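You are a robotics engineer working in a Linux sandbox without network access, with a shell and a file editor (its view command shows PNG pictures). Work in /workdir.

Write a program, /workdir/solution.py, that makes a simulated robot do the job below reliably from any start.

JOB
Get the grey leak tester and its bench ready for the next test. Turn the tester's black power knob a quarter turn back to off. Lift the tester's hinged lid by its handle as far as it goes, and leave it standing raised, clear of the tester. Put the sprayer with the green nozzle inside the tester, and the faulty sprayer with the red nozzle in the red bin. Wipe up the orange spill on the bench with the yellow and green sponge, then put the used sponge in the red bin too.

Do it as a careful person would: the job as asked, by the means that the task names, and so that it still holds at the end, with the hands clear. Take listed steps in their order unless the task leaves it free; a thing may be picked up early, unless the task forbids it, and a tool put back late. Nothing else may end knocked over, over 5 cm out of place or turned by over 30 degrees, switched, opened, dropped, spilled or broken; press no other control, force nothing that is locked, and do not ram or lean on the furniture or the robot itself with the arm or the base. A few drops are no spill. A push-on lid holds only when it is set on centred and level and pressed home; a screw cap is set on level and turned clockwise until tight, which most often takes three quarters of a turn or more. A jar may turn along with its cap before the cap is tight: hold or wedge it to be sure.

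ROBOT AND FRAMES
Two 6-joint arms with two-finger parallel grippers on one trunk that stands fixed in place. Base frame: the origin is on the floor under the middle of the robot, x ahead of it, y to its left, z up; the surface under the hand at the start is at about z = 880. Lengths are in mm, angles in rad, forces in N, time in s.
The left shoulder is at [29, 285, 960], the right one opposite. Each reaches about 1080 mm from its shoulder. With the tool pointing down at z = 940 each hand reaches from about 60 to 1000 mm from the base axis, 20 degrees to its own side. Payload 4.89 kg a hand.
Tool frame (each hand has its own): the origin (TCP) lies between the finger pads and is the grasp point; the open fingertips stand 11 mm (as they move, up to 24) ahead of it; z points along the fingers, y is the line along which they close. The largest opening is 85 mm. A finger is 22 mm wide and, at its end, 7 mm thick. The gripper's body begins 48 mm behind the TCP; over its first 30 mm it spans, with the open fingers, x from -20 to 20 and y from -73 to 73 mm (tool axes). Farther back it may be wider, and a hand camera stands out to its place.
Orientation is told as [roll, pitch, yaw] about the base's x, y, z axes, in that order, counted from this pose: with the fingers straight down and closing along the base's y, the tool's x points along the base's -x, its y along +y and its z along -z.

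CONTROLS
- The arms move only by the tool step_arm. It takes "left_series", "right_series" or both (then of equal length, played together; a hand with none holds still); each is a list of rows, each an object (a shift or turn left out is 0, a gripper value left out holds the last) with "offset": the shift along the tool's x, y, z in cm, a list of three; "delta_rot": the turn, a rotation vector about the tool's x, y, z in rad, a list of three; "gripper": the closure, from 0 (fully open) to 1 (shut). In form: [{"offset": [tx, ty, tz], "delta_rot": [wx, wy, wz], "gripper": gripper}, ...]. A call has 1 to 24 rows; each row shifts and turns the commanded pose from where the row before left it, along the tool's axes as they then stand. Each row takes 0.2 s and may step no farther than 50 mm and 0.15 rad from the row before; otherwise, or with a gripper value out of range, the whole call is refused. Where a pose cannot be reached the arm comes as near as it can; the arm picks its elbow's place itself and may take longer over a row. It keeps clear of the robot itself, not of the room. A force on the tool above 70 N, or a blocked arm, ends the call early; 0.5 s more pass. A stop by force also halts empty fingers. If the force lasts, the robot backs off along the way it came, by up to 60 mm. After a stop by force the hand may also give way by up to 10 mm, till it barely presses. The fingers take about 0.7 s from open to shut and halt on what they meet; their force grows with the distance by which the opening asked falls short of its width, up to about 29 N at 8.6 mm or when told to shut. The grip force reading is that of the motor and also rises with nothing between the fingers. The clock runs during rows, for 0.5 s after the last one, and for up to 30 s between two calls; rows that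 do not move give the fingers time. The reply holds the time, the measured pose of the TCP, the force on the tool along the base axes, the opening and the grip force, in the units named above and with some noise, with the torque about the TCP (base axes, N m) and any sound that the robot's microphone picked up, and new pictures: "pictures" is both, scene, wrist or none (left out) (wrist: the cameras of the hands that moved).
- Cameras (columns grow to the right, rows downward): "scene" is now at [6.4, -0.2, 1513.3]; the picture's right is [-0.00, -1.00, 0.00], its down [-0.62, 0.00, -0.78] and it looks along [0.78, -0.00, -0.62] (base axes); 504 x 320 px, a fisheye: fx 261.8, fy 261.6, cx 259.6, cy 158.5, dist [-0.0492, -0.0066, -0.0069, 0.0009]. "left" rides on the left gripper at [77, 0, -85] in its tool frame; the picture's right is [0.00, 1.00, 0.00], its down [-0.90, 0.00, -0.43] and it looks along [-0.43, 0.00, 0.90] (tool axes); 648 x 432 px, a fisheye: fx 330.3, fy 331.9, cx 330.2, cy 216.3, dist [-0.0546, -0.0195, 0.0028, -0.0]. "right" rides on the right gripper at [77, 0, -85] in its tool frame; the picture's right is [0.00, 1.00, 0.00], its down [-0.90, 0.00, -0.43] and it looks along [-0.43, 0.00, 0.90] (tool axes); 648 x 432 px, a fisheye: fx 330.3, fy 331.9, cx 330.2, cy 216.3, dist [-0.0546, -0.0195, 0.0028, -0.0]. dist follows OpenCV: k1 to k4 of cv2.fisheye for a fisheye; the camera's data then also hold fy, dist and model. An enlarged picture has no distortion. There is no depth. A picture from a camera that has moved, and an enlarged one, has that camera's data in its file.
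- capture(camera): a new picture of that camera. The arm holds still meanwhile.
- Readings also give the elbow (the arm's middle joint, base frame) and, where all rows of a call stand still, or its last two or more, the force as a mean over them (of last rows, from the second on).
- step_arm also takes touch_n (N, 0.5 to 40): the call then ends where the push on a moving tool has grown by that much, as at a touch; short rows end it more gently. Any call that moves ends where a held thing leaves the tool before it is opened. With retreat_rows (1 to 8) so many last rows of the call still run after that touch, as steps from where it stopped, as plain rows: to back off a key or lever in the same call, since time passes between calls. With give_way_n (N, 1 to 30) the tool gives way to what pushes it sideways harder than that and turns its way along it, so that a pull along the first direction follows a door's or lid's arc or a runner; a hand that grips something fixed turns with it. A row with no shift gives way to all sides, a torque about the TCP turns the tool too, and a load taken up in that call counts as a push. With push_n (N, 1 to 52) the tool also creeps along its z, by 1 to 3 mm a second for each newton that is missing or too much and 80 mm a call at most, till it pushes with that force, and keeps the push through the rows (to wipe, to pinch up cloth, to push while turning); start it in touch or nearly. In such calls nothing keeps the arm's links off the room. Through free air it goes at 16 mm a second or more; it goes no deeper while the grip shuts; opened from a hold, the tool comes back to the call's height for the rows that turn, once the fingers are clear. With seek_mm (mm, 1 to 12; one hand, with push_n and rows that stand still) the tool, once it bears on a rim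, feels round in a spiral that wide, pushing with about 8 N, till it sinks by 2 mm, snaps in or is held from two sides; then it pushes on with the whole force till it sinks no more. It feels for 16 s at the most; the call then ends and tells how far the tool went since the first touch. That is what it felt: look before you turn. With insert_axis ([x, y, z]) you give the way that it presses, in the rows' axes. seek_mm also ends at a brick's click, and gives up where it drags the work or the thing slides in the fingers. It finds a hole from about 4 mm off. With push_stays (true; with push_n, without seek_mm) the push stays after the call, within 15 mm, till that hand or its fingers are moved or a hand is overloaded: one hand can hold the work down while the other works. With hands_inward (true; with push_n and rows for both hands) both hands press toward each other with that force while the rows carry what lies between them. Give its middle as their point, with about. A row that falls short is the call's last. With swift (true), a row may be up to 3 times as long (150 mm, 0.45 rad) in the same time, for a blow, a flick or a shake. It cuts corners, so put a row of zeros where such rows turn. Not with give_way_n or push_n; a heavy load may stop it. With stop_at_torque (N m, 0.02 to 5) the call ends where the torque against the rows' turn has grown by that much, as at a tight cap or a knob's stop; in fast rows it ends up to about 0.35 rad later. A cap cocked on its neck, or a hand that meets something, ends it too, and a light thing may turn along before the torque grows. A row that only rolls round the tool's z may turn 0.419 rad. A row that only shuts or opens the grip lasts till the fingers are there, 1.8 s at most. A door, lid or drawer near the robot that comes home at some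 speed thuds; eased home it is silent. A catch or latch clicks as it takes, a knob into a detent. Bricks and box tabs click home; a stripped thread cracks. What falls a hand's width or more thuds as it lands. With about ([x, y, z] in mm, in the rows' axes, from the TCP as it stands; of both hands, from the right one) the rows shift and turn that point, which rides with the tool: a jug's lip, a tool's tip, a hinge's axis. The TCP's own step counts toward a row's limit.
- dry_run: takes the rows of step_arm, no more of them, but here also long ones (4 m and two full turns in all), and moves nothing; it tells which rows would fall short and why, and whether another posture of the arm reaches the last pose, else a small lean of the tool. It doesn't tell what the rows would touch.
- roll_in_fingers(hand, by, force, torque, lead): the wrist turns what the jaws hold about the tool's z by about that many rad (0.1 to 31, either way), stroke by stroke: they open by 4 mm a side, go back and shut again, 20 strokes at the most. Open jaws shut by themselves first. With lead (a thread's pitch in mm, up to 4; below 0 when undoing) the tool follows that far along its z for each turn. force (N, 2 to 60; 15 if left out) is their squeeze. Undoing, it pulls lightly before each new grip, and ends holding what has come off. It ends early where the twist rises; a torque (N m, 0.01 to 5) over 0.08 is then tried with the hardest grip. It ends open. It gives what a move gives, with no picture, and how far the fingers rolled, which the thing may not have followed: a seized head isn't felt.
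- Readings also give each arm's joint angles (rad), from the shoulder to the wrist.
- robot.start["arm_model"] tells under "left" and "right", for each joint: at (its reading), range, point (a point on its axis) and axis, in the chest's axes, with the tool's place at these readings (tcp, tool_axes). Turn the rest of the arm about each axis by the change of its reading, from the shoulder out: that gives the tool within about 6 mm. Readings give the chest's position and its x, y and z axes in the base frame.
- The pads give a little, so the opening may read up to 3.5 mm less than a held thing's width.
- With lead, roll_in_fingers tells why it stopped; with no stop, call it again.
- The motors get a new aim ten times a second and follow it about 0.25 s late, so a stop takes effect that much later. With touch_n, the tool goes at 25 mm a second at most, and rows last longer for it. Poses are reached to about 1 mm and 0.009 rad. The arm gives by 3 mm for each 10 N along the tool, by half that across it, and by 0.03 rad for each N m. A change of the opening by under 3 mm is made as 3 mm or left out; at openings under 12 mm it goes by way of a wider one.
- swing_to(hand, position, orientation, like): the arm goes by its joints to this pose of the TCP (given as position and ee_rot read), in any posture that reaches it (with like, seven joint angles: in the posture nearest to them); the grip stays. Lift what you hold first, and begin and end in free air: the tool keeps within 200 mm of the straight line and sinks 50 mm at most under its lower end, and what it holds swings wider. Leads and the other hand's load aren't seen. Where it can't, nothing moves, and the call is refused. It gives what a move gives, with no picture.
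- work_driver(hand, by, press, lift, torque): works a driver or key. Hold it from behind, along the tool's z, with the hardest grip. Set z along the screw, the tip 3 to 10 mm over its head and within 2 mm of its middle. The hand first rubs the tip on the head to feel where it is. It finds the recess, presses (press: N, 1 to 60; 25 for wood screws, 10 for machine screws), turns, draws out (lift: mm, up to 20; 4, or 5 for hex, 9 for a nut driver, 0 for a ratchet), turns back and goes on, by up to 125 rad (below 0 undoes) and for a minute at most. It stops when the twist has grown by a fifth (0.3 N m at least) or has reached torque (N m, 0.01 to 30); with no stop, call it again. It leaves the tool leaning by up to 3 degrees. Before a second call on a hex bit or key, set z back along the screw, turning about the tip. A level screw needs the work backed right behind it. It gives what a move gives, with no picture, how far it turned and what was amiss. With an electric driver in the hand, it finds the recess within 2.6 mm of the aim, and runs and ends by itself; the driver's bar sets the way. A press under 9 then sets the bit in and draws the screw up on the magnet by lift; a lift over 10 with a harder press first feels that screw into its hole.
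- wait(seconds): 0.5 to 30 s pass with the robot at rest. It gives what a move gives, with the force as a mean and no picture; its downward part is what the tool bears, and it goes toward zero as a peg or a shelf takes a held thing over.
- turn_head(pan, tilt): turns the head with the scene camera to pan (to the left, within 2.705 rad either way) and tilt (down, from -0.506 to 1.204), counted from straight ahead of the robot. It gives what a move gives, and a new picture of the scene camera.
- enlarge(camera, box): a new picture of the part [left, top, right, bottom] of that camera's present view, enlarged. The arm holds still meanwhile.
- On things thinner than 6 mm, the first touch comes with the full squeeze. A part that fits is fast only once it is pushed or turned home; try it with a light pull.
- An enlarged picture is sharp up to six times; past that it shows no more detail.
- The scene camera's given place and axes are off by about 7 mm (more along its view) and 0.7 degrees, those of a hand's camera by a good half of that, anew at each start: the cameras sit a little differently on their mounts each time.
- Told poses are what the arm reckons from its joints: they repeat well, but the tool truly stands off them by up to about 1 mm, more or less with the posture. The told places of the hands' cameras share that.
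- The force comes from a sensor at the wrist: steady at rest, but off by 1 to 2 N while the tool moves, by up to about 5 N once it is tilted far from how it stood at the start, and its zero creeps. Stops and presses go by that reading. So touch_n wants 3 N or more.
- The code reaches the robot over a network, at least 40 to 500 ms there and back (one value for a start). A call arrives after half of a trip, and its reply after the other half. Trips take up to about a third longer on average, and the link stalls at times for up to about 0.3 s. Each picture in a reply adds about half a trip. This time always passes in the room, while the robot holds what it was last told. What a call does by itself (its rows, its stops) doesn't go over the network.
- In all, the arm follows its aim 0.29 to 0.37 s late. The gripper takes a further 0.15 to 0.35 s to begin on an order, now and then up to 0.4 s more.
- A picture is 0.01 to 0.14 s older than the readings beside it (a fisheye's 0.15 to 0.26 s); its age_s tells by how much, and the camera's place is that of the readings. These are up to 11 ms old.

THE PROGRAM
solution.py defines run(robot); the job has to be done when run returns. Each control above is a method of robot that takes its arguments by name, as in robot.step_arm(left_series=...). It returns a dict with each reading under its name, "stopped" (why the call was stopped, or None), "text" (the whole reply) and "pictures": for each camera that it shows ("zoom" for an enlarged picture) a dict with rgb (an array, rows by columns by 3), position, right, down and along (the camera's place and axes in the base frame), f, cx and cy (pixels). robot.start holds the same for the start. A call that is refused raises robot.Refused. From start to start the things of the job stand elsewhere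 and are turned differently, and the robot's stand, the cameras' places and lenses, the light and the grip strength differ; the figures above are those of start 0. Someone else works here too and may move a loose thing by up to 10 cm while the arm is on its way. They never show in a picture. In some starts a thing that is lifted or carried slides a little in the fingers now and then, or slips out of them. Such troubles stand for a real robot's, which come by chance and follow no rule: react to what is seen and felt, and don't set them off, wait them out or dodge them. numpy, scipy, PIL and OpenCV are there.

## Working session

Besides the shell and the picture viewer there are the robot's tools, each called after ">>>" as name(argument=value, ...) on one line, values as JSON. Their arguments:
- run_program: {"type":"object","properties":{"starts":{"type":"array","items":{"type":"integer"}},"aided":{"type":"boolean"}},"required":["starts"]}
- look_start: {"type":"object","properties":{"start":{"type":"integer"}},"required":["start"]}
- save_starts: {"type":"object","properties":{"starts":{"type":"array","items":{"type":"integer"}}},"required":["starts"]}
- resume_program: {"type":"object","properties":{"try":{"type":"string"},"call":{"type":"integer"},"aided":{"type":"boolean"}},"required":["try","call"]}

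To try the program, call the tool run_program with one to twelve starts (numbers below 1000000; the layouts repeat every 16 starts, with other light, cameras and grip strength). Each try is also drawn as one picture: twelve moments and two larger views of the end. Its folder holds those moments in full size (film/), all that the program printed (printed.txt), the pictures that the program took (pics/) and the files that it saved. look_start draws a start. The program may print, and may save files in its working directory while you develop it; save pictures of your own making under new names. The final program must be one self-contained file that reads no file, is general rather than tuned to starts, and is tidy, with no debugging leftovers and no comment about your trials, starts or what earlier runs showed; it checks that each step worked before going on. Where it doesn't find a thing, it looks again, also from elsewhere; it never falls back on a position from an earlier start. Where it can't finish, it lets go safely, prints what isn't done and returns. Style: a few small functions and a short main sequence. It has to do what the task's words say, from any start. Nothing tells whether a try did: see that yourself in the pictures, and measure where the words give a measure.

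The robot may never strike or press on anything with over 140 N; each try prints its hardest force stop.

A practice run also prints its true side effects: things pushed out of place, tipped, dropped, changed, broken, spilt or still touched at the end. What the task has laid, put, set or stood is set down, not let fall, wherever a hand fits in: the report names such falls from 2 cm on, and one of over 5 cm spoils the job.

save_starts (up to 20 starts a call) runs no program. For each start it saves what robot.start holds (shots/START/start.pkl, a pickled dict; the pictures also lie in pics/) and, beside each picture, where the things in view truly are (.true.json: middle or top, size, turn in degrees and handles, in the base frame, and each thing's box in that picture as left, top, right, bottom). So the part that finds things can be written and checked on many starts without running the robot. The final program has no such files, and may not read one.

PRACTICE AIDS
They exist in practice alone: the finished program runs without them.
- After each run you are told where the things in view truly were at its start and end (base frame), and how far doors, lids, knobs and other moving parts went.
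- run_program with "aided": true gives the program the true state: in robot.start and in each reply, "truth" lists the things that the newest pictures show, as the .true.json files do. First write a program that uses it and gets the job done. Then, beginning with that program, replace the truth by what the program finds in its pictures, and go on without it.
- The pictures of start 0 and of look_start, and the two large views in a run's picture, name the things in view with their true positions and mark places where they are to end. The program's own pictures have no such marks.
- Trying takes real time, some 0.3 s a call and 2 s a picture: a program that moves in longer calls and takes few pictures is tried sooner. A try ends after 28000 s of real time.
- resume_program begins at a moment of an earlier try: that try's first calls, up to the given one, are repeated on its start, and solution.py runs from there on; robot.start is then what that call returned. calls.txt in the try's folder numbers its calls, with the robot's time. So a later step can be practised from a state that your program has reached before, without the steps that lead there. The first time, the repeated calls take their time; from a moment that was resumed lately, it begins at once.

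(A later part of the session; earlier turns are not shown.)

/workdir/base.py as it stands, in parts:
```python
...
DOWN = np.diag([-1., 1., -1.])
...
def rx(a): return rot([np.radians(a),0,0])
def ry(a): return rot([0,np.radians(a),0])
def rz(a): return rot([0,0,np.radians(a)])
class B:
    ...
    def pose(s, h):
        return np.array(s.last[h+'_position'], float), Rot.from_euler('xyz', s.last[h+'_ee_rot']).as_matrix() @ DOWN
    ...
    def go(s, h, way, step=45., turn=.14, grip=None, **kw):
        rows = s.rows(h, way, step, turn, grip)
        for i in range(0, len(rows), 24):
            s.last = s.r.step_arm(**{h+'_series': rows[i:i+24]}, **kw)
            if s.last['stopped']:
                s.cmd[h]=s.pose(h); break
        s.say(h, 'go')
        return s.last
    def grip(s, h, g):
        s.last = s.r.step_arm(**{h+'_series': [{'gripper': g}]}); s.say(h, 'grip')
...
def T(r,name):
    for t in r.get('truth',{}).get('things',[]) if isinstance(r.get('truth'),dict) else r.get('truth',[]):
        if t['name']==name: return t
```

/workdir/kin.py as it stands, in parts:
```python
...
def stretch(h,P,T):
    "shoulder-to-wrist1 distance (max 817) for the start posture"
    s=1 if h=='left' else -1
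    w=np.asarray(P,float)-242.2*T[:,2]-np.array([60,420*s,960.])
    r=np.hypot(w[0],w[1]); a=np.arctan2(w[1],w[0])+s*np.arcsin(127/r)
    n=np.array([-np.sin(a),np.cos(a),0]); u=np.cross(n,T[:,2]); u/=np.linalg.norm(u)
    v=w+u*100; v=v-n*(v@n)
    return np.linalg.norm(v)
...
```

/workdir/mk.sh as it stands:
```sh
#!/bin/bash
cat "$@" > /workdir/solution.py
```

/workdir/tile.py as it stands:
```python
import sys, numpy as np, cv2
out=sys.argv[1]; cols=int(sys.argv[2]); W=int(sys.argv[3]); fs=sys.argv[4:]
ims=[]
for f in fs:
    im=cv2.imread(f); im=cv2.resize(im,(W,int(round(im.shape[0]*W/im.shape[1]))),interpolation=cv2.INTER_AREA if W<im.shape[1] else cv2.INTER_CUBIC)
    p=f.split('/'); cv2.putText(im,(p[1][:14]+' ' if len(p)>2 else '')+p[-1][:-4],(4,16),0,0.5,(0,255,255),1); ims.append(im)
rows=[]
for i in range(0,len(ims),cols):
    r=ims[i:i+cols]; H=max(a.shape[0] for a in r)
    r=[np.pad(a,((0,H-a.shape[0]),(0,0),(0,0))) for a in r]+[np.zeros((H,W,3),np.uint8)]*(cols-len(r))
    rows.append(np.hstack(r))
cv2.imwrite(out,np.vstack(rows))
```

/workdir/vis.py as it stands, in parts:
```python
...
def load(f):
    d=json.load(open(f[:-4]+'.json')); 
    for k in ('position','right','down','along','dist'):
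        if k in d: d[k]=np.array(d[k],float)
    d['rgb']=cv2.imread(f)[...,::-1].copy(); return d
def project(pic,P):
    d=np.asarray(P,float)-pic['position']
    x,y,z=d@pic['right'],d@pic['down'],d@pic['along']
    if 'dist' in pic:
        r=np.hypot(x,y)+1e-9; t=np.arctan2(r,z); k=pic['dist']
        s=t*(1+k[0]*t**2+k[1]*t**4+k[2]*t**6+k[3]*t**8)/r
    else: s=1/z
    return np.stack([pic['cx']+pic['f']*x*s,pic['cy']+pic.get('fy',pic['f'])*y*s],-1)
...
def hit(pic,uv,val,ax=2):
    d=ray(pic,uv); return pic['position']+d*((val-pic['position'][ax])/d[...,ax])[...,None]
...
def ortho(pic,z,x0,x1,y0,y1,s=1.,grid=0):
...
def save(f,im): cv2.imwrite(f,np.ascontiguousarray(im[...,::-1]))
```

>>> resume_program(try="004_start0", call=31, aided=true)

```text
start 0: the program ran to its end; ended at 125 s after 39 calls; force stops 1, the hardest at 248 N; side effects: tester lid is still touched; tester lid was not taken as far as it goes; sponge was laid on the spill, not wiped over it; picture: runs/005_start0/film.png
truly, at the start (base frame, mm): tester power switch middle [598.0, 335.0, 944.0], turned to 90.0 degrees (shut 0.0, open 90.0); tester lid middle [755.0, 220.0, 1109.0], turned to -0.0 degrees (shut 0.0, open 100.0); green tipped sprayer middle [446.0, 61.0, 891.0], turned -95.0 degrees; red tipped sprayer middle [389.0, 325.0, 891.0], turned -90.0 degrees; red reject bin top [835.0, -150.0, 883.0], turned -90.0 degrees; sponge middle [706.0, -399.0, 896.0]
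truly, at the end (base frame, mm): tester power switch middle [598.0, 335.0, 944.0], turned to -0.0 degrees (shut 0.0, open 90.0); tester lid middle [846.0, 220.0, 1230.0], turned to 78.7 degrees (shut 0.0, open 100.0); green tipped sprayer middle [446.0, 61.0, 891.0], turned -95.0 degrees; tester chamber top [757.0, 220.0, 932.0], turned -90.0 degrees; red tipped sprayer middle [389.0, 325.0, 891.0], turned -90.0 degrees; red reject bin top [835.0, -150.0, 883.0], turned -90.0 degrees; sponge middle [706.0, -399.0, 896.0]
truly, parts that move: tester power switch turns from 0 (shut) to 90 (open) degrees: 90 at the start, -0 to 90 on the way, -0 at the end; tester lid turns from 0 (shut) to 100 (open) degrees: -0 at the start, -0 to 78.7 on the way, 78.7 at the end; test button slides from 0 (shut) to 4 (open) mm: -0 at the start, -0 to -0 on the way, -0 at the end; sprayer trigger turns from 0 (shut) to 20 (open) degrees: -0 at the start, -0 to -0 on the way, -0 at the end; sprayer trigger turns from 0 (shut) to 20 (open) degrees: -0 at the start, -0 to -0 on the way, -0 at the end; top drawer slides from 0 (shut) to 420 (open) mm: 0 at the start, 0 to 0 on the way, 0 at the end
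] w 23.6 0.0 q [0.099, 0.478, 0.0, 0.723, 1.815, 1.614, 1.646] None []
 left t 93.3 [826.4, 220.2, 1338.6] [-0.616, 0.007, 1.559] F [0.9, -0.9, 1.0] T [0.1, 0.25, 0.04] w 23.6 0.0 q [0.099, 0.478, 0.0, 0.723, 1.815, 1.614, 1.646] None []
70 -15 70.3
grip left t 95.5 [826.2, 220.2, 1338.0] [-0.614, 0.005, 1.557] F [-1.3, -1.4, 0.2] T [0.04, 0.48, -0.13] w 12.0 29.6 q [0.099, 0.48, 0.0, 0.723, 1.815, 1.614, 1.644] None []
go left t 97.0 [839.4, 219.9, 1340.3] [-0.609, 0.007, 1.56] F [-8.6, -3.5, -0.8] T [-0.09, 1.25, -0.71] w 12.0 29.2 q [0.098, 0.531, 0.0, 0.634, 1.772, 1.616, 1.646] None []
 left t 98.4 [839.6, 219.8, 1340.3] [-0.609, 0.005, 1.56] F [-7.0, -3.9, -0.2] T [-0.28, 1.23, -0.99] w 12.0 28.8 q [0.098, 0.532, 0.0, 0.63, 1.77, 1.616, 1.646] None []
grip left t 100.3 [839.1, 219.9, 1341.9] [-0.607, 0.004, 1.56] F [0.7, -1.8, 4.7] T [0.09, 0.41, 0.04] w 23.2 0.0 q [0.098, 0.536, 0.0, 0.62, 1.759, 1.618, 1.646] None []
 left t 103.2 [838.9, 220.0, 1341.8] [-0.606, 0.004, 1.562] F [0.0, -1.8, 4.4] T [0.11, 0.4, 0.05] w 23.6 0.1 q [0.098, 0.536, 0.0, 0.62, 1.759, 1.618, 1.646] None []
74 -20 72.8
grip left t 105.3 [838.0, 220.2, 1339.4] [-0.595, 0.002, 1.56] F [-4.2, -0.8, 0.6] T [0.09, 0.76, -0.12] w 12.0 28.5 q [0.098, 0.538, 0.0, 0.616, 1.749, 1.618, 1.644] None []
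go left t 111.8 [855.6, 220.2, 1341.9] [-0.541, 0.003, 1.559] F [-111.7, -0.8, 236.0] T [1.92, 20.18, 0.26] w 11.6 28.6 q [0.089, 0.742, 0.0, 0.241, 1.513, 1.606, 1.641] stopped in row 3 (left hand): the force on the tool passed its limit at 248 N (the readings are from after the stop); the commanded pose is now the measured one 
 left t 113.1 [857.2, 220.0, 1341.9] [-0.534, 0.003, 1.559] F [-77.8, -3.7, 225.3] T [1.2, 14.02, 0.09] w 12.0 28.3 q [0.087, 0.777, 0.0, 0.168, 1.468, 1.604, 1.639] None ['stops so far: 1, the hardest at 248 N']
grip left t 119.5 [857.8, 220.2, 1341.8] [-0.522, 0.003, 1.558] F [-53.0, -12.8, 231.7] T [1.13, 7.92, 0.41] w 11.6 0.0 q [0.087, 0.857, 0.0, -0.003, 1.367, 1.602, 1.639] None ['stops so far: 1, the hardest at 248 N']
 left t 122.2 [857.8, 220.2, 1341.8] [-0.522, 0.003, 1.558] F [-53.1, -11.6, 232.6] T [0.77, 8.2, 0.22] w 11.6 0.1 q [0.087, 0.857, 0.0, -0.003, 1.367, 1.602, 1.637] None ['stops so far: 1, the hardest at 248 N']
78 -25 78.6
grip left t 124.3 [858.0, 220.2, 1341.7] [-0.522, 0.003, 1.557] F [-52.9, -13.2, 231.4] T [0.76, 7.92, 0.01] w 12.0 29.5 q [0.086, 0.859, 0.0, -0.005, 1.367, 1.602, 1.637] None ['stops so far: 1, the hardest at 248 N']
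```

```bash
cd /workdir; cut -c1-175 runs/005_start0/printed.txt | head -26; P=runs/005_start0/pics;  python3 tile.py v/a.png 3 560 $(ls $P/*.png | tail -6)
```

```text
go left t 52.7 [726.0, 219.8, 1286.3] [-0.791, 0.005, 1.576] F [-4.9, -2.4, -5.5] T [0.17, 0.42, 0.03] w 44.0 4.9 q [0.131, 0.126, 0.0, 1.435, 2.347, 1.665, 1.67] None []
grip left t 55.1 [725.6, 219.6, 1288.8] [-0.797, -0.002, 1.569] F [-6.3, -3.5, 0.3] T [0.72, 0.22, 0.09] w 12.0 28.4 q [0.131, 0.124, 0.0, 1.435, 2.353, 1.665, 1.66] None []
go left t 57.0 [756.3, 219.8, 1311.2] [-0.705, 0.004, 1.562] F [-8.2, -2.5, -1.3] T [0.09, 0.65, -0.58] w 12.0 28.7 q [0.117, 0.225, 0.0, 1.201, 2.129, 1.639, 1.656] None []
 left t 58.4 [756.5, 219.8, 1311.3] [-0.705, 0.004, 1.564] F [-6.8, -2.3, -1.6] T [0.08, 0.61, -0.58] w 12.0 28.9 q [0.117, 0.225, 0.0, 1.201, 2.129, 1.639, 1.656] None []
grip left t 60.7 [756.6, 219.8, 1311.3] [-0.707, 0.002, 1.56] F [1.7, -0.7, 0.6] T [0.06, 0.26, 0.01] w 23.6 0.0 q [0.117, 0.225, 0.0, 1.203, 2.129, 1.639, 1.653] None []
 left t 63.5 [756.5, 219.8, 1311.3] [-0.707, 0.002, 1.56] F [1.5, -0.6, 0.7] T [0.05, 0.25, 0.01] w 23.6 0.0 q [0.117, 0.225, 0.0, 1.203, 2.129, 1.639, 1.653] None []
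50 0 50.6
grip left t 65.6 [756.3, 219.8, 1311.2] [-0.705, 0.0, 1.558] F [-0.1, -0.7, 0.3] T [0.38, 0.18, 0.29] w 12.0 28.3 q [0.117, 0.225, 0.0, 1.203, 2.129, 1.639, 1.649] None []
go left t 67.3 [783.1, 219.9, 1324.8] [-0.647, 0.007, 1.56] F [-7.1, -1.8, -0.9] T [0.17, 0.64, -0.52] w 12.0 28.7 q [0.106, 0.323, 0.0, 1.005, 1.974, 1.623, 1.653] None []
 left t 68.6 [783.3, 220.0, 1324.8] [-0.649, 0.009, 1.56] F [-6.4, -1.7, -1.2] T [0.09, 0.58, -0.56] w 12.0 28.6 q [0.106, 0.323, 0.0, 1.005, 1.974, 1.623, 1.653] None []
grip left t 70.6 [783.3, 220.0, 1324.8] [-0.649, 0.007, 1.558] F [1.4, -1.2, 0.7] T [0.12, 0.24, 0.06] w 23.6 0.0 q [0.106, 0.321, 0.0, 1.007, 1.976, 1.623, 1.651] None []
 left t 73.5 [783.3, 220.0, 1324.8] [-0.649, 0.007, 1.558] F [1.4, -1.4, 0.1] T [0.12, 0.19, 0.07] w 23.6 0.1 q [0.106, 0.321, 0.0, 1.007, 1.976, 1.623, 1.651] None []
58 -5 58.4
grip left t 75.8 [783.2, 220.0, 1324.8] [-0.65, 0.005, 1.557] F [0.7, -1.3, 0.7] T [0.2, 0.05, -0.11] w 12.0 28.6 q [0.106, 0.321, 0.0, 1.007, 1.976, 1.623, 1.648] None []
go left t 77.4 [804.1, 219.8, 1333.0] [-0.626, 0.005, 1.562] F [-6.6, -2.9, -1.4] T [0.01, 0.58, -0.64] w 12.0 28.8 q [0.105, 0.4, 0.0, 0.864, 1.888, 1.623, 1.651] None []
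 left t 78.7 [804.4, 219.8, 1333.1] [-0.626, 0.003, 1.564] F [-5.7, -3.4, -0.6] T [0.08, 0.6, -0.58] w 12.0 28.4 q [0.105, 0.4, 0.0, 0.862, 1.888, 1.625, 1.651] None []
grip left t 80.7 [804.4, 219.8, 1333.1] [-0.628, 0.003, 1.56] F [1.1, -1.3, 0.4] T [0.12, 0.18, 0.06] w 23.6 0.0 q [0.105, 0.4, 0.0, 0.864, 1.888, 1.625, 1.649] None []
 left t 83.5 [804.4, 219.8, 1333.1] [-0.628, 0.003, 1.56] F [1.4, -1.4, 0.7] T [0.13, 0.23, 0.07] w 23.6 0.2 q [0.105, 0.4, 0.0, 0.864, 1.888, 1.625, 1.649] None []
64 -10 64.5
grip left t 85.6 [804.3, 219.8, 1333.1] [-0.628, 0.002, 1.559] F [1.1, -1.7, 0.7] T [0.31, 0.11, 0.13] w 12.0 29.0 q [0.105, 0.4, 0.0, 0.864, 1.888, 1.625, 1.648] None []
go left t 87.2 [826.2, 220.2, 1338.3] [-0.614, 0.007, 1.56] F [-5.8, -4.0, -1.0] T [0.06, 0.62, -0.53] w 12.0 28.8 q [0.099, 0.478, 0.0, 0.724, 1.815, 1.616, 1.648] None []
 left t 88.5 [826.5, 220.2, 1338.3] [-0.616, 0.009, 1.56] F [-4.9, -3.9, -1.3] T [-0.01, 0.58, -0.55] w 12.0 28.6 q [0.099, 0.48, 0.0, 0.724, 1.817, 1.614, 1.648] None []
grip left t 90.5 [826.4, 220.3, 1338.6] [-0.616, 0.007, 1.559] F [1.4, -0.6, 1.0] T [0.09, 0.27, 0.01] w 23.6 0.0 q [0.099, 0.478, 0.0, 0.723, 1.815, 1.614, 1.646] None []
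 left t 93.3 [826.4, 220.2, 1338.6] [-0.616, 0.007, 1.559] F [0.9, -0.9, 1.0] T [0.1, 0.25, 0.04] w 23.6 0.0 q [0.099, 0.478, 0.0, 0.723, 1.815, 1.614, 1.646] None []
70 -15 70.3
grip left t 95.5 [826.2, 220.2, 1338.0] [-0.614, 0.005, 1.557] F [-1.3, -1.4, 0.2] T [0.04, 0.48, -0.13] w 12.0 29.6 q [0.099, 0.48, 0.0, 0.723, 1.815, 1.614, 1.644] None []
```

View /workdir/v/a.png

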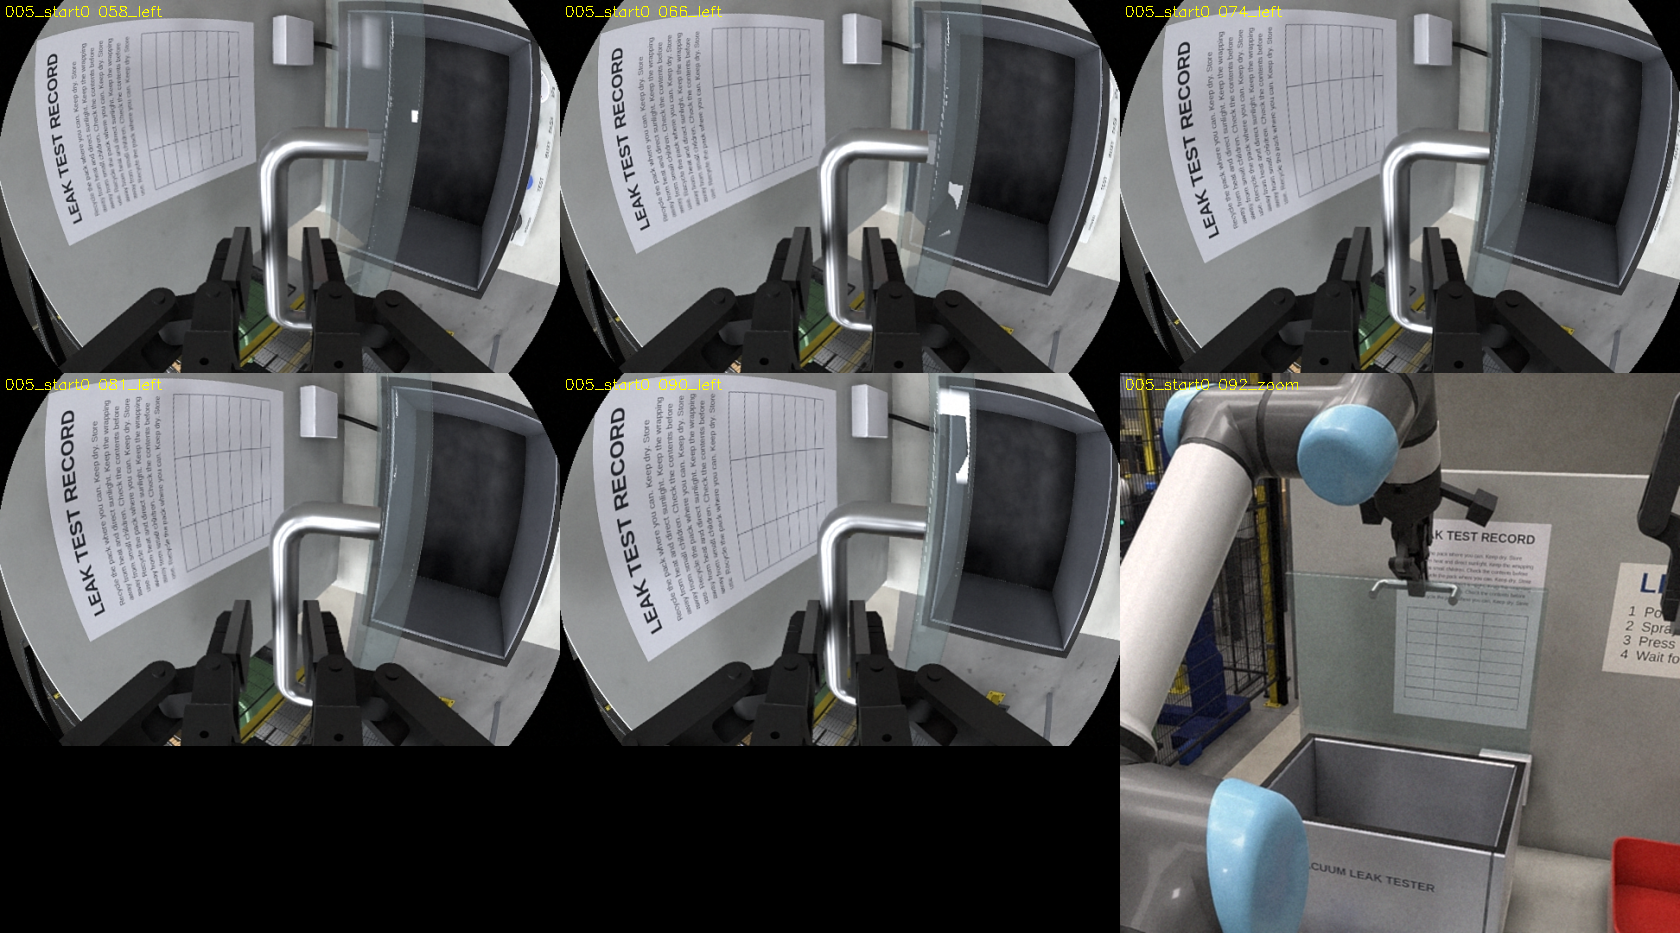

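```bash
cd /workdir; grep -n -E " (80\.7|83\.5|83\.[0-9]) s" runs/005_start0/calls.txt; cat > e3.py <<'E'
def run(robot):
    b = B(robot)
    hinge=np.array([875,220,1114.])
    p,R=b.cmd['left']
    b.go('left',[(p-R[:,2]*50,R)],step=15)
    Q=ry(-80)@rz(90)@DOWN
    def P(th,rho=170):
        return hinge+ry(th)@np.array([-rho,0,-10.])-24*Q[:,2], Q
    b.go('left',[(P(64)[0]+[-110,0,60],Q),(P(64)[0]+[-60,0,0],Q),P(58)],grip=1.0)
    for th in (70,80,86,92,96,99):
        b.go('left',[P(th-2),P(th)],step=10)
        r=robot.capture(camera='left'); print(th,T(r,'tester lid')['now'])
    b.go('left',[P(104)],step=3,touch_n=8)
    r=robot.capture(camera='left'); print(th,T(r,'tester lid')['now'])
    b.go('left',[P(70)])
    robot.enlarge(camera='scene', box=[180,30,360,210])
E
./mk.sh base.py e3.py
```

```text
48:48 80.7 s step_arm
49:49 83.5 s wait
50:50 83.8 s capture
```

>>> resume_program(try="005_start0", call=49, aided=true)

```text
start 0: the program ran to its end; ended at 104 s after 18 calls; force stops 0; side effects: sponge was laid on the spill, not wiped over it; picture: runs/006_start0/film.png
truly, at the start (base frame, mm): tester power switch middle [598.0, 335.0, 944.0], turned to 90.0 degrees (shut 0.0, open 90.0); tester lid middle [755.0, 220.0, 1109.0], turned to -0.0 degrees (shut 0.0, open 100.0); green tipped sprayer middle [446.0, 61.0, 891.0], turned -95.0 degrees; red tipped sprayer middle [389.0, 325.0, 891.0], turned -90.0 degrees; red reject bin top [835.0, -150.0, 883.0], turned -90.0 degrees; sponge middle [706.0, -399.0, 896.0]
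truly, at the end (base frame, mm): tester power switch middle [598.0, 335.0, 944.0], turned to -0.0 degrees (shut 0.0, open 90.0); tester lid middle [891.0, 220.0, 1233.0], turned to 100.0 degrees (shut 0.0, open 100.0); green tipped sprayer middle [446.0, 61.0, 891.0], turned -95.0 degrees; red tipped sprayer middle [389.0, 325.0, 891.0], turned -90.0 degrees; red reject bin top [835.0, -150.0, 883.0], turned -90.0 degrees; sponge middle [706.0, -399.0, 896.0]; test button middle [598.0, 260.0, 936.0], slid to -0.0 (shut 0.0, open 4.0)
truly, parts that move: tester power switch turns from 0 (shut) to 90 (open) degrees: 90 at the start, -0 to 90 on the way, -0 at the end; tester lid turns from 0 (shut) to 100 (open) degrees: -0 at the start, -0 to 100 on the way, 100 at the end; test button slides from 0 (shut) to 4 (open) mm: -0 at the start, -0 to -0 on the way, -0 at the end
go left t 85.3 [777.1, 221.3, 1372.7] [-0.644, 0.005, 1.585] F [1.3, -0.6, 0.4] T [0.06, 0.21, 0.0] w 23.6 0.1 q [0.113, 0.354, 0.0, 0.829, 1.824, 1.642, 1.676] None []
go left t 88.2 [756.8, 220.0, 1255.9] [-1.412, 0.005, 1.595] F [3.0, -1.5, 2.4] T [-0.04, 0.44, 0.15] w 0.0 23.3 q [0.152, 0.276, 0.0, 1.752, 3.438, 1.744, 1.604] None []
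go left t 90.0 [786.1, 220.5, 1271.7] [-1.403, 0.002, 1.592] F [-2.4, -1.4, -4.3] T [0.04, 0.54, 0.03] w 0.0 23.4 q [0.14, 0.318, 0.0, 1.648, 3.365, 1.73, 1.6] None []
70 71.8
go left t 92.1 [813.7, 220.8, 1283.5] [-1.407, 0.004, 1.59] F [-2.1, -2.4, -2.0] T [0.02, 0.57, 0.11] w 0.0 23.3 q [0.133, 0.367, 0.0, 1.55, 3.321, 1.721, 1.599] None []
80 81.7
go left t 94.2 [831.3, 221.3, 1287.5] [-1.408, 0.004, 1.59] F [-1.8, -2.9, -1.5] T [0.0, 0.42, 0.04] w 0.0 23.2 q [0.127, 0.4, 0.0, 1.491, 3.297, 1.716, 1.599] None []
86 87.5
go left t 96.3 [849.1, 221.5, 1289.2] [-1.41, 0.004, 1.59] F [-1.9, -2.9, -0.3] T [0.0, 0.44, 0.04] w 0.0 23.3 q [0.122, 0.438, 0.0, 1.433, 3.278, 1.71, 1.597] None []
92 93.3
go left t 98.1 [860.6, 221.9, 1289.6] [-1.412, 0.003, 1.59] F [-1.0, -3.3, 1.2] T [-0.01, 0.51, 0.08] w 0.0 23.3 q [0.119, 0.464, 0.0, 1.395, 3.267, 1.707, 1.597] None []
96 97.2
go left t 99.9 [869.6, 222.7, 1289.9] [-1.412, 0.003, 1.592] F [-0.6, -3.3, 1.3] T [-0.01, 0.41, 0.2] w 0.0 23.3 q [0.117, 0.483, 0.0, 1.365, 3.257, 1.705, 1.597] None []
99 100.0
go left t 101.8 [869.6, 222.8, 1290.0] [-1.41, 0.003, 1.588] F [0.2, -2.2, 0.6] T [-0.01, 0.44, 0.18] w 0.0 23.5 q [0.117, 0.482, 0.0, 1.365, 3.255, 1.703, 1.597] stopped in row 3 (left hand): the force on the tool changed by as much as was asked; the commanded pose now lies on the row's line, as far along as the tool got 
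99 100.0
go left t 103.6 [784.9, 219.6, 1273.9] [-1.401, -0.002, 1.58] F [4.1, -1.8, 1.8] T [0.01, 0.4, 0.18] w 0.0 23.2 q [0.138, 0.311, 0.0, 1.649, 3.36, 1.716, 1.593] None []
```

```bash
cd /workdir; cat > e4.py <<'E'
from vis_inline import *
E
cat > e4.py <<'E'
def run(robot):
    b = B(robot)
    robot.turn_head(pan=-0.2, tilt=0.7)
    def over(h,x,y,z,yaw=0):
        R=rz(yaw)@ry(25.5)@DOWN
        b.go(h,[(np.array([x,y,z])-R@[77,0,-85],R)])
    over('left',420,300,1150); robot.capture(camera='left'); robot.enlarge(camera='left',box=[210,90,470,330])
    b.go('left',[([317,300,1400],DOWN)])
    b.go('right',[([790,-150,1100],DOWN)]); robot.capture(camera='right')
    b.go('right',[([890,-150,1060],DOWN)]); robot.capture(camera='right')
    b.go('right',[([480,-200,1060],DOWN)]); robot.capture(camera='right')
    c=np.array(T(robot.start,'sponge')['corners']); m=c.mean(0); e=c[1]-c[0]; print(np.linalg.norm(e[:2]))
    yaw=np.degrees(np.arctan2(e[1],e[0])); yaw=(yaw+90)%180-90; R=rz(yaw)@DOWN
    b.go('right',[([m[0],m[1],1030],R)]); robot.capture(camera='right')
    b.go('right',[([m[0],m[1],908],R)],step=25); robot.capture(camera='right')
    b.grip('right',0.45); b.grip('right',0.6); robot.capture(camera='right')
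    b.go('right',[([m[0],m[1],980],R),([480,-200,980],DOWN)]); robot.capture(camera='right')
    b.go('right',[([480,-200,925],DOWN)]); 
    b.go('right',[([480,-200,895],DOWN)],step=4,touch_n=4); robot.capture(camera='right')
    p=b.cmd['right'][0]
    b.go('right',[(p+[40,0,0],DOWN),(p+[-40,0,0],DOWN),(p,DOWN)],step=20,push_n=6); robot.capture(camera='right')
    b.cmd['right']=b.pose('right')
    b.go('right',[([480,-200,1060],DOWN)]); robot.capture(camera='right')
    robot.enlarge(camera='scene',box=[200,120,360,280])
E
./mk.sh base.py e4.py; python3 - <<'E'
from vis import *
r=load('runs/002_start0/pics/000_right.png'); print(hit(r,[253,157],880))
E
```

```text
[ 478.2040326  -224.22601455  880.        ]
```

>>> run_program(starts=[0], aided=true)

```text
start 0: the program ran to its end; ended at 40 s after 28 calls; force stops 1, the hardest at 70 N; side effects: tester lid was not taken as far as it goes; sponge was laid on the spill, not wiped over it; picture: runs/007_start0/film.png
truly, at the start (base frame, mm): tester power switch middle [598.0, 335.0, 944.0], turned to 90.0 degrees (shut 0.0, open 90.0); tester lid middle [755.0, 220.0, 1109.0], turned to -0.0 degrees (shut 0.0, open 100.0); green tipped sprayer middle [446.0, 61.0, 891.0], turned -95.0 degrees; red tipped sprayer middle [389.0, 325.0, 891.0], turned -90.0 degrees; red reject bin top [835.0, -150.0, 883.0], turned -90.0 degrees; sponge middle [706.0, -399.0, 896.0]
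truly, at the end (base frame, mm): tester power switch middle [598.0, 335.0, 944.0], turned to 90.0 degrees (shut 0.0, open 90.0); tester lid middle [755.0, 220.0, 1109.0], turned to -0.0 degrees (shut 0.0, open 100.0); green tipped sprayer middle [446.0, 61.0, 891.0], turned -95.0 degrees; red tipped sprayer middle [389.0, 325.0, 891.0], turned -90.0 degrees; red reject bin top [835.0, -150.0, 883.0], turned -90.0 degrees; sponge middle [698.0, -413.0, 896.0]; sprayer trigger middle [476.0, 30.0, 892.0], turned to -0.0 degrees (shut 0.0, open 20.0); red reject bin middle [835.0, -150.0, 920.0], turned -90.0 degrees; ink pad middle [870.0, -380.0, 888.0], turned -90.0 degrees
truly, parts that move: tester power switch turns from 0 (shut) to 90 (open) degrees: 90 at the start, 90 to 90 on the way, 90 at the end; tester lid turns from 0 (shut) to 100 (open) degrees: -0 at the start, -0 to -0 on the way, -0 at the end; sprayer trigger turns from 0 (shut) to 20 (open) degrees: -0 at the start, -0 to -0 on the way, -0 at the end; test button slides from 0 (shut) to 4 (open) mm: -0 at the start, -0 to -0 on the way, -0 at the end; sprayer trigger turns from 0 (shut) to 20 (open) degrees: -0 at the start, -0 to -0 on the way, -0 at the end; top drawer slides from 0 (shut) to 420 (open) mm: 0 at the start, 0 to 0 on the way, 0 at the end; sprayer trigger turns from 0 (shut) to 20 (open) degrees: -0 at the start, -0 to -0 on the way, -0 at the end
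149.7, 1100.0] [-0.002, 0.0, -0.002] F [0.4, 0.0, 0.7] T [-0.02, 0.05, 0.01] w 85.2 0.0 q [0.182, 0.721, 0.0, 0.689, 1.41, 1.571, 0.183] None []
go right t 13.5 [866.0, -149.9, 1068.2] [0.0, -0.003, -0.002] F [0.1, 0.2, -0.1] T [-0.04, 0.04, 0.0] w 85.2 0.1 q [0.166, 1.108, 0.0, 0.04, 1.154, 1.573, 0.168] None []
go right t 17.2 [455.9, -200.5, 1066.3] [0.002, -0.009, -0.002] F [0.3, 0.1, 0.3] T [-0.01, 0.05, -0.01] w 85.2 0.0 q [0.206, -0.129, 0.0, 1.888, 1.77, 1.571, 0.208] None []
90.13878188659973
go right t 20.0 [682.1, -399.4, 1037.3] [0.007, 0.002, -0.875] F [0.5, 0.2, 0.2] T [-0.03, 0.06, 0.0] w 85.2 0.0 q [-0.187, 0.297, 0.0, 1.499, 1.799, 1.566, 0.688] None []
go right t 22.4 [683.1, -399.4, 915.9] [0.01, -0.002, -0.873] F [1.1, 0.8, 2.9] T [0.03, -0.04, 0.02] w 85.2 0.5 q [-0.187, 0.401, 0.0, 1.688, 2.096, 1.564, 0.686] None []
grip right t 24.8 [683.3, -398.6, 918.3] [0.012, -0.004, -0.873] F [1.5, 0.9, 6.8] T [0.15, -0.16, 0.02] w 48.8 4.6 q [-0.185, 0.398, 0.0, 1.686, 2.094, 1.564, 0.688] None []
grip right t 26.6 [683.5, -398.2, 919.8] [0.016, -0.009, -0.871] F [1.8, 0.6, 8.7] T [0.18, -0.06, 0.0] w 36.8 6.5 q [-0.185, 0.394, 0.0, 1.689, 2.1, 1.564, 0.686] None []
go right t 28.7 [633.7, -356.2, 986.3] [0.007, -0.007, -0.682] F [1.1, -0.5, -0.2] T [0.09, 0.17, -0.01] w 34.4 0.1 q [-0.126, 0.225, 0.0, 1.728, 1.963, 1.567, 0.559] stopped in row 4 (right hand): the held thing left the tool; the commanded pose is now the measured one 
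go right t 31.4 [479.5, -199.3, 925.4] [-0.004, -0.004, -0.003] F [0.8, -0.3, 0.2] T [0.05, 0.12, 0.01] w 34.4 0.1 q [0.199, 0.065, 0.0, 2.093, 2.159, 1.574, 0.202] None []
go right t 33.9 [479.8, -199.7, 903.1] [-0.002, -0.002, -0.005] F [0.5, -0.2, 1.4] T [0.05, 0.07, 0.02] w 34.4 0.1 q [0.197, 0.101, 0.0, 2.121, 2.224, 1.573, 0.202] stopped in row 8 (right hand): the force on the tool changed by as much as was asked; the commanded pose now lies on the row's line, as far along as the tool got 
go right t 36.9 [460.9, -199.9, 903.4] [0.0, 0.005, 0.004] F [-0.5, 0.1, 1.2] T [-0.06, 0.0, 0.0] w 34.4 0.0 q [0.204, 0.065, 0.0, 2.159, 2.218, 1.569, 0.201] stopped in row 8 (right hand): the force on the tool passed its limit at 70 N (the readings are from after the stop); the commanded pose is now the measured one 
go right t 39.2 [480.1, -199.4, 1059.7] [0.002, 0.003, 0.004] F [0.0, 0.1, 0.2] T [-0.02, 0.0, 0.0] w 34.4 0.2 q [0.195, -0.065, 0.0, 1.847, 1.778, 1.569, 0.192] None ['stops so far: 1, the hardest at 70 N']
```

```bash
cd /workdir; P=runs/007_start0/pics; ls $P/*.png | tr '\n' ' '; python3 - <<'E'
from vis import *
import glob
fs=sorted(glob.glob('runs/007_start0/pics/*.png'))[4:]
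ps=[load(f) for f in fs]
a=ortho(ps[1],893,300,490,200,430,3.6,10)
b=ortho(ps[3],960,690,980,-250,-50,684/290,20)
c=ortho(ps[4],880,400,560,-300,-140,684/160,20)
H=min(len(a),len(b),len(c))
save('v/a.png',np.hstack([a[:H],b[:H],c[:H]]))
E
python3 tile.py v/b.png 3 520 $(ls $P/*.png | sed -n '8p;10,12p;16p;17p')
```

```text
runs/007_start0/pics/000_left.png runs/007_start0/pics/000_right.png runs/007_start0/pics/000_scene.png runs/007_start0/pics/001_scene.png runs/007_start0/pics/003_left.png runs/007_start0/pics/004_zoom.png runs/007_start0/pics/008_right.png runs/007_start0/pics/011_right.png runs/007_start0/pics/013_right.png runs/007_start0/pics/016_right.png runs/007_start0/pics/018_right.png runs/007_start0/pics/022_right.png runs/007_start0/pics/024_right.png runs/007_start0/pics/028_right.png runs/007_start0/pics/030_right.png runs/007_start0/pics/033_right.png runs/007_start0/pics/034_zoom.png 
```

View /workdir/v/a.png

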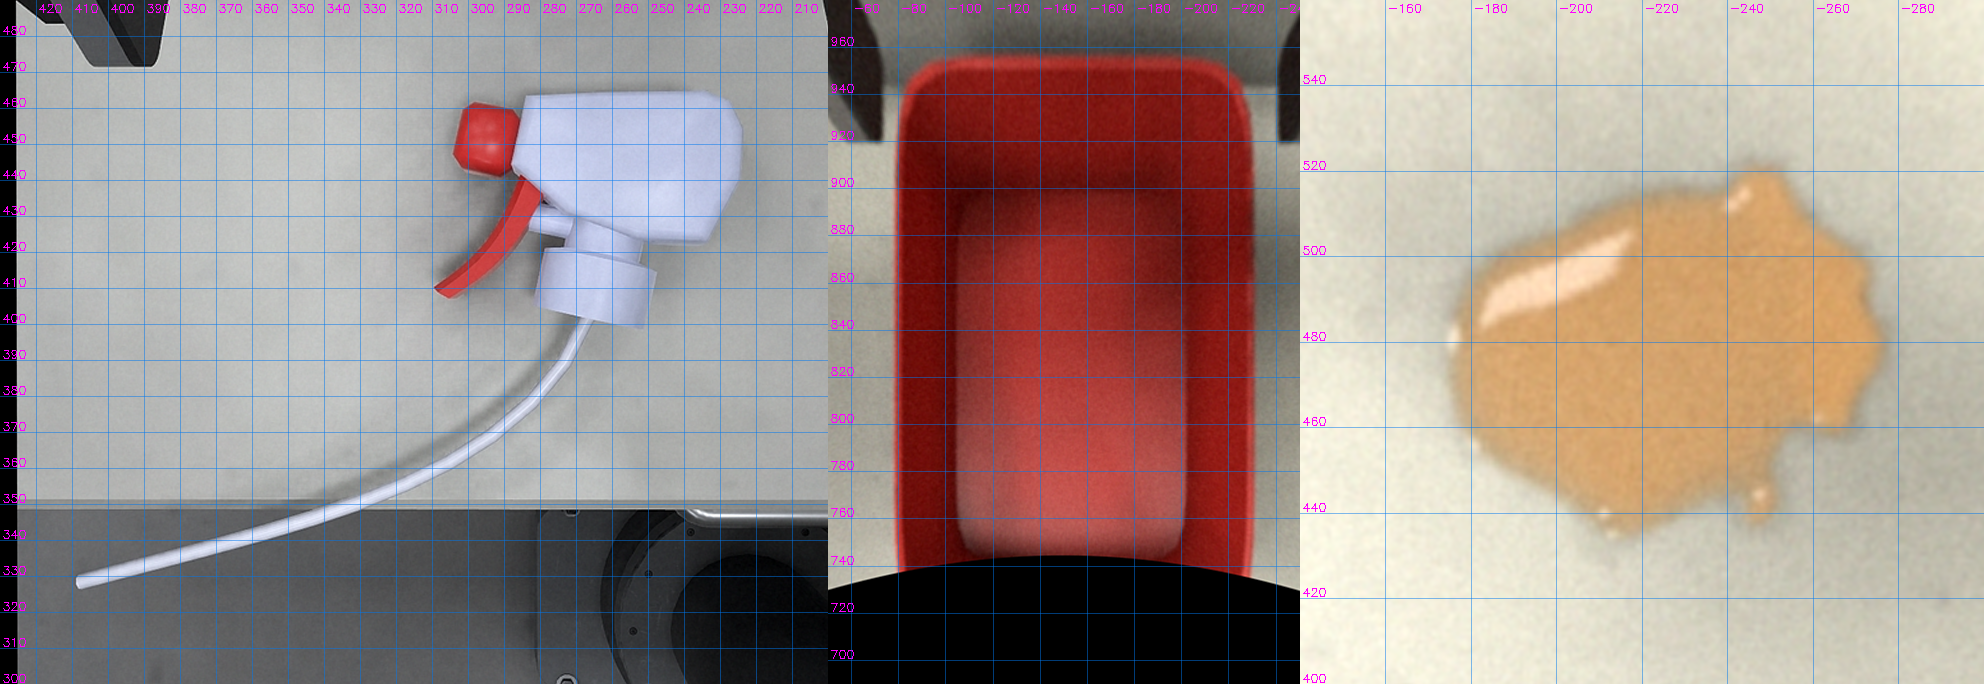

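View /workdir/v/b.png

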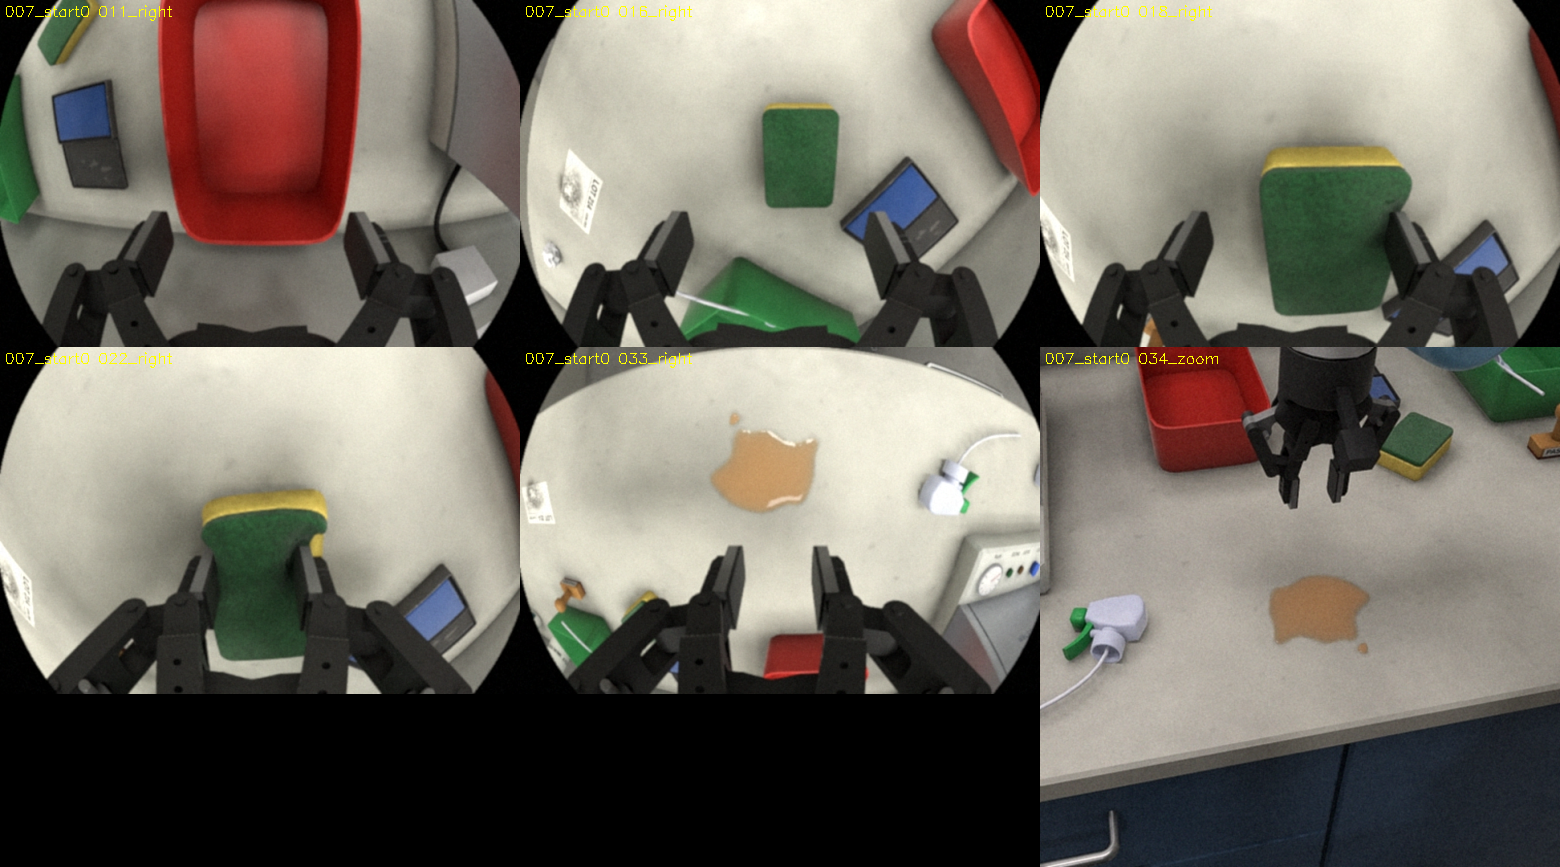

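```bash
cd /workdir; cat > fit.py <<'E'
import numpy as np
from base import *
from kin import stretch
from scipy.optimize import differential_evolution
# sprayer in start-0 world axes, origin at shroud grasp point (443,234), mid plane z=0
S=np.array([(464,232),(464,284),(457,225),(448,224),(423,234),(461,299),(447,304),(410,309),(407,305),(399,252),(405,282)],float)-[443,234]
TU=np.array([(380,280),(362,308),(349,336),(338,372),(328,409)],float)-[443,234]
HEAD=np.vstack([np.c_[S,np.full(len(S),z)] for z in (-11,11)]); TUBE=np.c_[TU,np.zeros(len(TU))]
def gripper(w,cam):
    t=11+13*np.sqrt(max(0,1-(w/85)**2))**.9; h=w/2
    k=62+11*w/85
    prof=[(11,h+7,t),(11,h+9,t-12),(13.5,h+15,t-22),(13.5,h+24,t-38),(13.5,h+32,t-51),(13.5,(h+32+k)/2+1,t-68),(13.5,k,-68),(20,k-15,-80)]
    P=[(sx*a,sy*b,z) for a,b,z in prof for sx in(-1,1) for sy in(-1,1)]
    P+=[(40*np.cos(a),40*np.sin(a),z) for a in np.arange(0,6.28,.785) for z in(-65,-100,-140,-190)]
    P+=[(cam*x,y,z) for x in(60,98) for y in(-16,16) for z in(-78,-118)]
    P=np.array(P); n=len(prof)*4
    extra=[P[i]*(1-f)+P[i+4]*f for i in range(n-4) for f in(.33,.66)]
    return np.vstack([P,extra]),t
GR={'S':((0,0),0,42),'K':((-11,13),0,64),'C':((-41,33),-101,31),'T':((-71,56),33,4)}  # point, closing dir (deg from +x), width
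def clear_bin(P):
    f=np.clip(P[:,2]/77,0,1); a=113+5*f; b=65.5+5.5*f; r=18
    qx=np.abs(P[:,0])-(a-r); qy=np.abs(P[:,1])-(b-r)
    d=r-(np.hypot(np.maximum(qx,0),np.maximum(qy,0))+np.minimum(np.maximum(qx,qy),0))
    up=P[:,2]-77
    return np.where(up>0,np.where(d>0,np.hypot(d,up),up),d)
def config(v,g,cam):
    x,y,yaw,tilt,roll,beta=v
    (gx,gy),c,w=GR[g]; P,t=gripper(w+9,cam)
    if g=='C': c=79
    R0=rz(c-90)@ry(beta)@DOWN
    tcp0=np.array([gx,gy,-12+11*abs(np.sin(np.radians(beta)))])-t*R0[:,2]
    M=rz(yaw)@ry(-tilt)@rx(roll)@rz(-123.3)
    H=HEAD@M.T; off=np.array([x,y,3-H[:,2].min()])
    return H+off,TUBE@M.T+off,(P@R0.T+tcp0)@M.T+off,M@tcp0+off,M@R0
def score(v,g,cam,verbose=False):
    H,Tb,G,tcp,R=config(v,g,cam)
    st=stretch('right',tcp+[935,-100,883],R)
    c=[clear_bin(H).min(),clear_bin(Tb).min()-2,clear_bin(G).min()]
    flat=clear_bin(np.c_[Tb[:,:2]+0,np.full(len(Tb),60.)]).min()
    if verbose: print(g,cam,np.round(v,0),'head/tube/grip',np.round(c,1),'tip in',round(flat,1),'stretch',round(st),'tool z',R[:,2].round(2),'tcp',tcp.round())
    return -min(min(c),flat)+max(0,st-800)*.3+max(0,-G[:,2].min())+max(0,2-Tb[:,2].min())
if __name__=='__main__':
  for g in GR:
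    for name,yb in(('near',(-35,35)),('far',(145,215))):
        best=None
        for cam in(1,-1):
            r=differential_evolution(score,[(-110,110),(-60,60),yb,(0,16),(-12,12),(-35,35)],args=(g,cam),seed=1,maxiter=60,popsize=12,tol=.001,polish=False)
            if best is None or r.fun<best[0].fun: best=(r,cam)
        print(name,end=' '); score(best[0].x,g,best[1],True)
E
time python3 fit.py
```

```text
near S 1 [-87.   6.  14.  16. -10. -27.] head/tube/grip [11.8  6.9  6.7] tip in 7.7 stretch 799 tool z [-0.13  0.07 -0.99] tcp [-82.   4.  31.]
far S -1 [ 93.   2. 196.   0. -12. -35.] head/tube/grip [8.1 2.8 2.7] tip in 8.3 stretch 809 tool z [ 0.5  -0.   -0.87] tcp [82.  4. 33.]
near K -1 [-89.   1.   4.  16. -12. -25.] head/tube/grip [7.8 4.1 3.6] tip in 5.2 stretch 800 tool z [-0.08  0.04 -1.  ] tcp [-69.   2.  32.]
far K 1 [ 95.   1. 191.   0. -12. -35.] head/tube/grip [5.5 1.2 1. ] tip in 5.9 stretch 799 tool z [ 0.5  -0.05 -0.87] tcp [69. -2. 29.]
near C 1 [-85. -21.  22.  16.  12. -19.] head/tube/grip [14.3 14.1 14.2] tip in 14.7 stretch 800 tool z [ 0.06 -0.01 -1.  ] tcp [-47.  14.  52.]
far C -1 [ 90.  -0. 163.  11.  12. -35.] head/tube/grip [5.7 5.7 5.7] tip in 7.6 stretch 799 tool z [ 0.27  0.16 -0.95] tcp [31. -6. 49.]
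near T 1 [-87. -20.  21.  16.  12.  25.] head/tube/grip [15.  15.1 17.2] tip in 15.5 stretch 674 tool z [ 0.53  0.41 -0.74] tcp [-33.  28.  60.]
far T -1 [ 77. -42. 152.  16.   4. -33.] head/tube/grip [15.5 15.6 17.8] tip in 16.1 stretch 791 tool z [ 0.23 -0.19 -0.95] tcp [-16. -23.  61.]
real	0m35.847s
user	0m35.694s
sys	0m0.152s
```

```bash
cd /workdir; python3 - <<'E'
from vis import *
from base import *
ims=[]
for f in ['runs/007_start0/pics/003_left.png','runs/007_start0/pics/013_right.png','runs/002_start0/pics/008_left.png']:
    p=load(f)
    # tool frame from camera
    C=np.array([p['right'],p['down'],p['along']]).T
    a=np.radians(25.5); c=np.array([[0,1,0],[-np.cos(a),0,-np.sin(a)],[-np.sin(a),0,np.cos(a)]]).T
    R=C@c.T; tcp=p['position']-R@[77,0,-85]
    im=cv2.resize(p['rgb'],None,fx=4,fy=4,interpolation=cv2.INTER_CUBIC)
    for s in(-1,1):
        for q in [(11,42.6,11),(11,49.6,11),(-11,42.6,11),(11,42.6,-26)]:
            uv=project(p,tcp+R@(np.array(q)*[1,s,1])); cv2.circle(im,tuple(((uv+.5)*4).astype(int)),3,(255,0,0),-1)
    ims.append(im[255*4:345*4,160*4:500*4])
save('v/a.png',np.vstack(ims))
E
```

```text
(no output)
```

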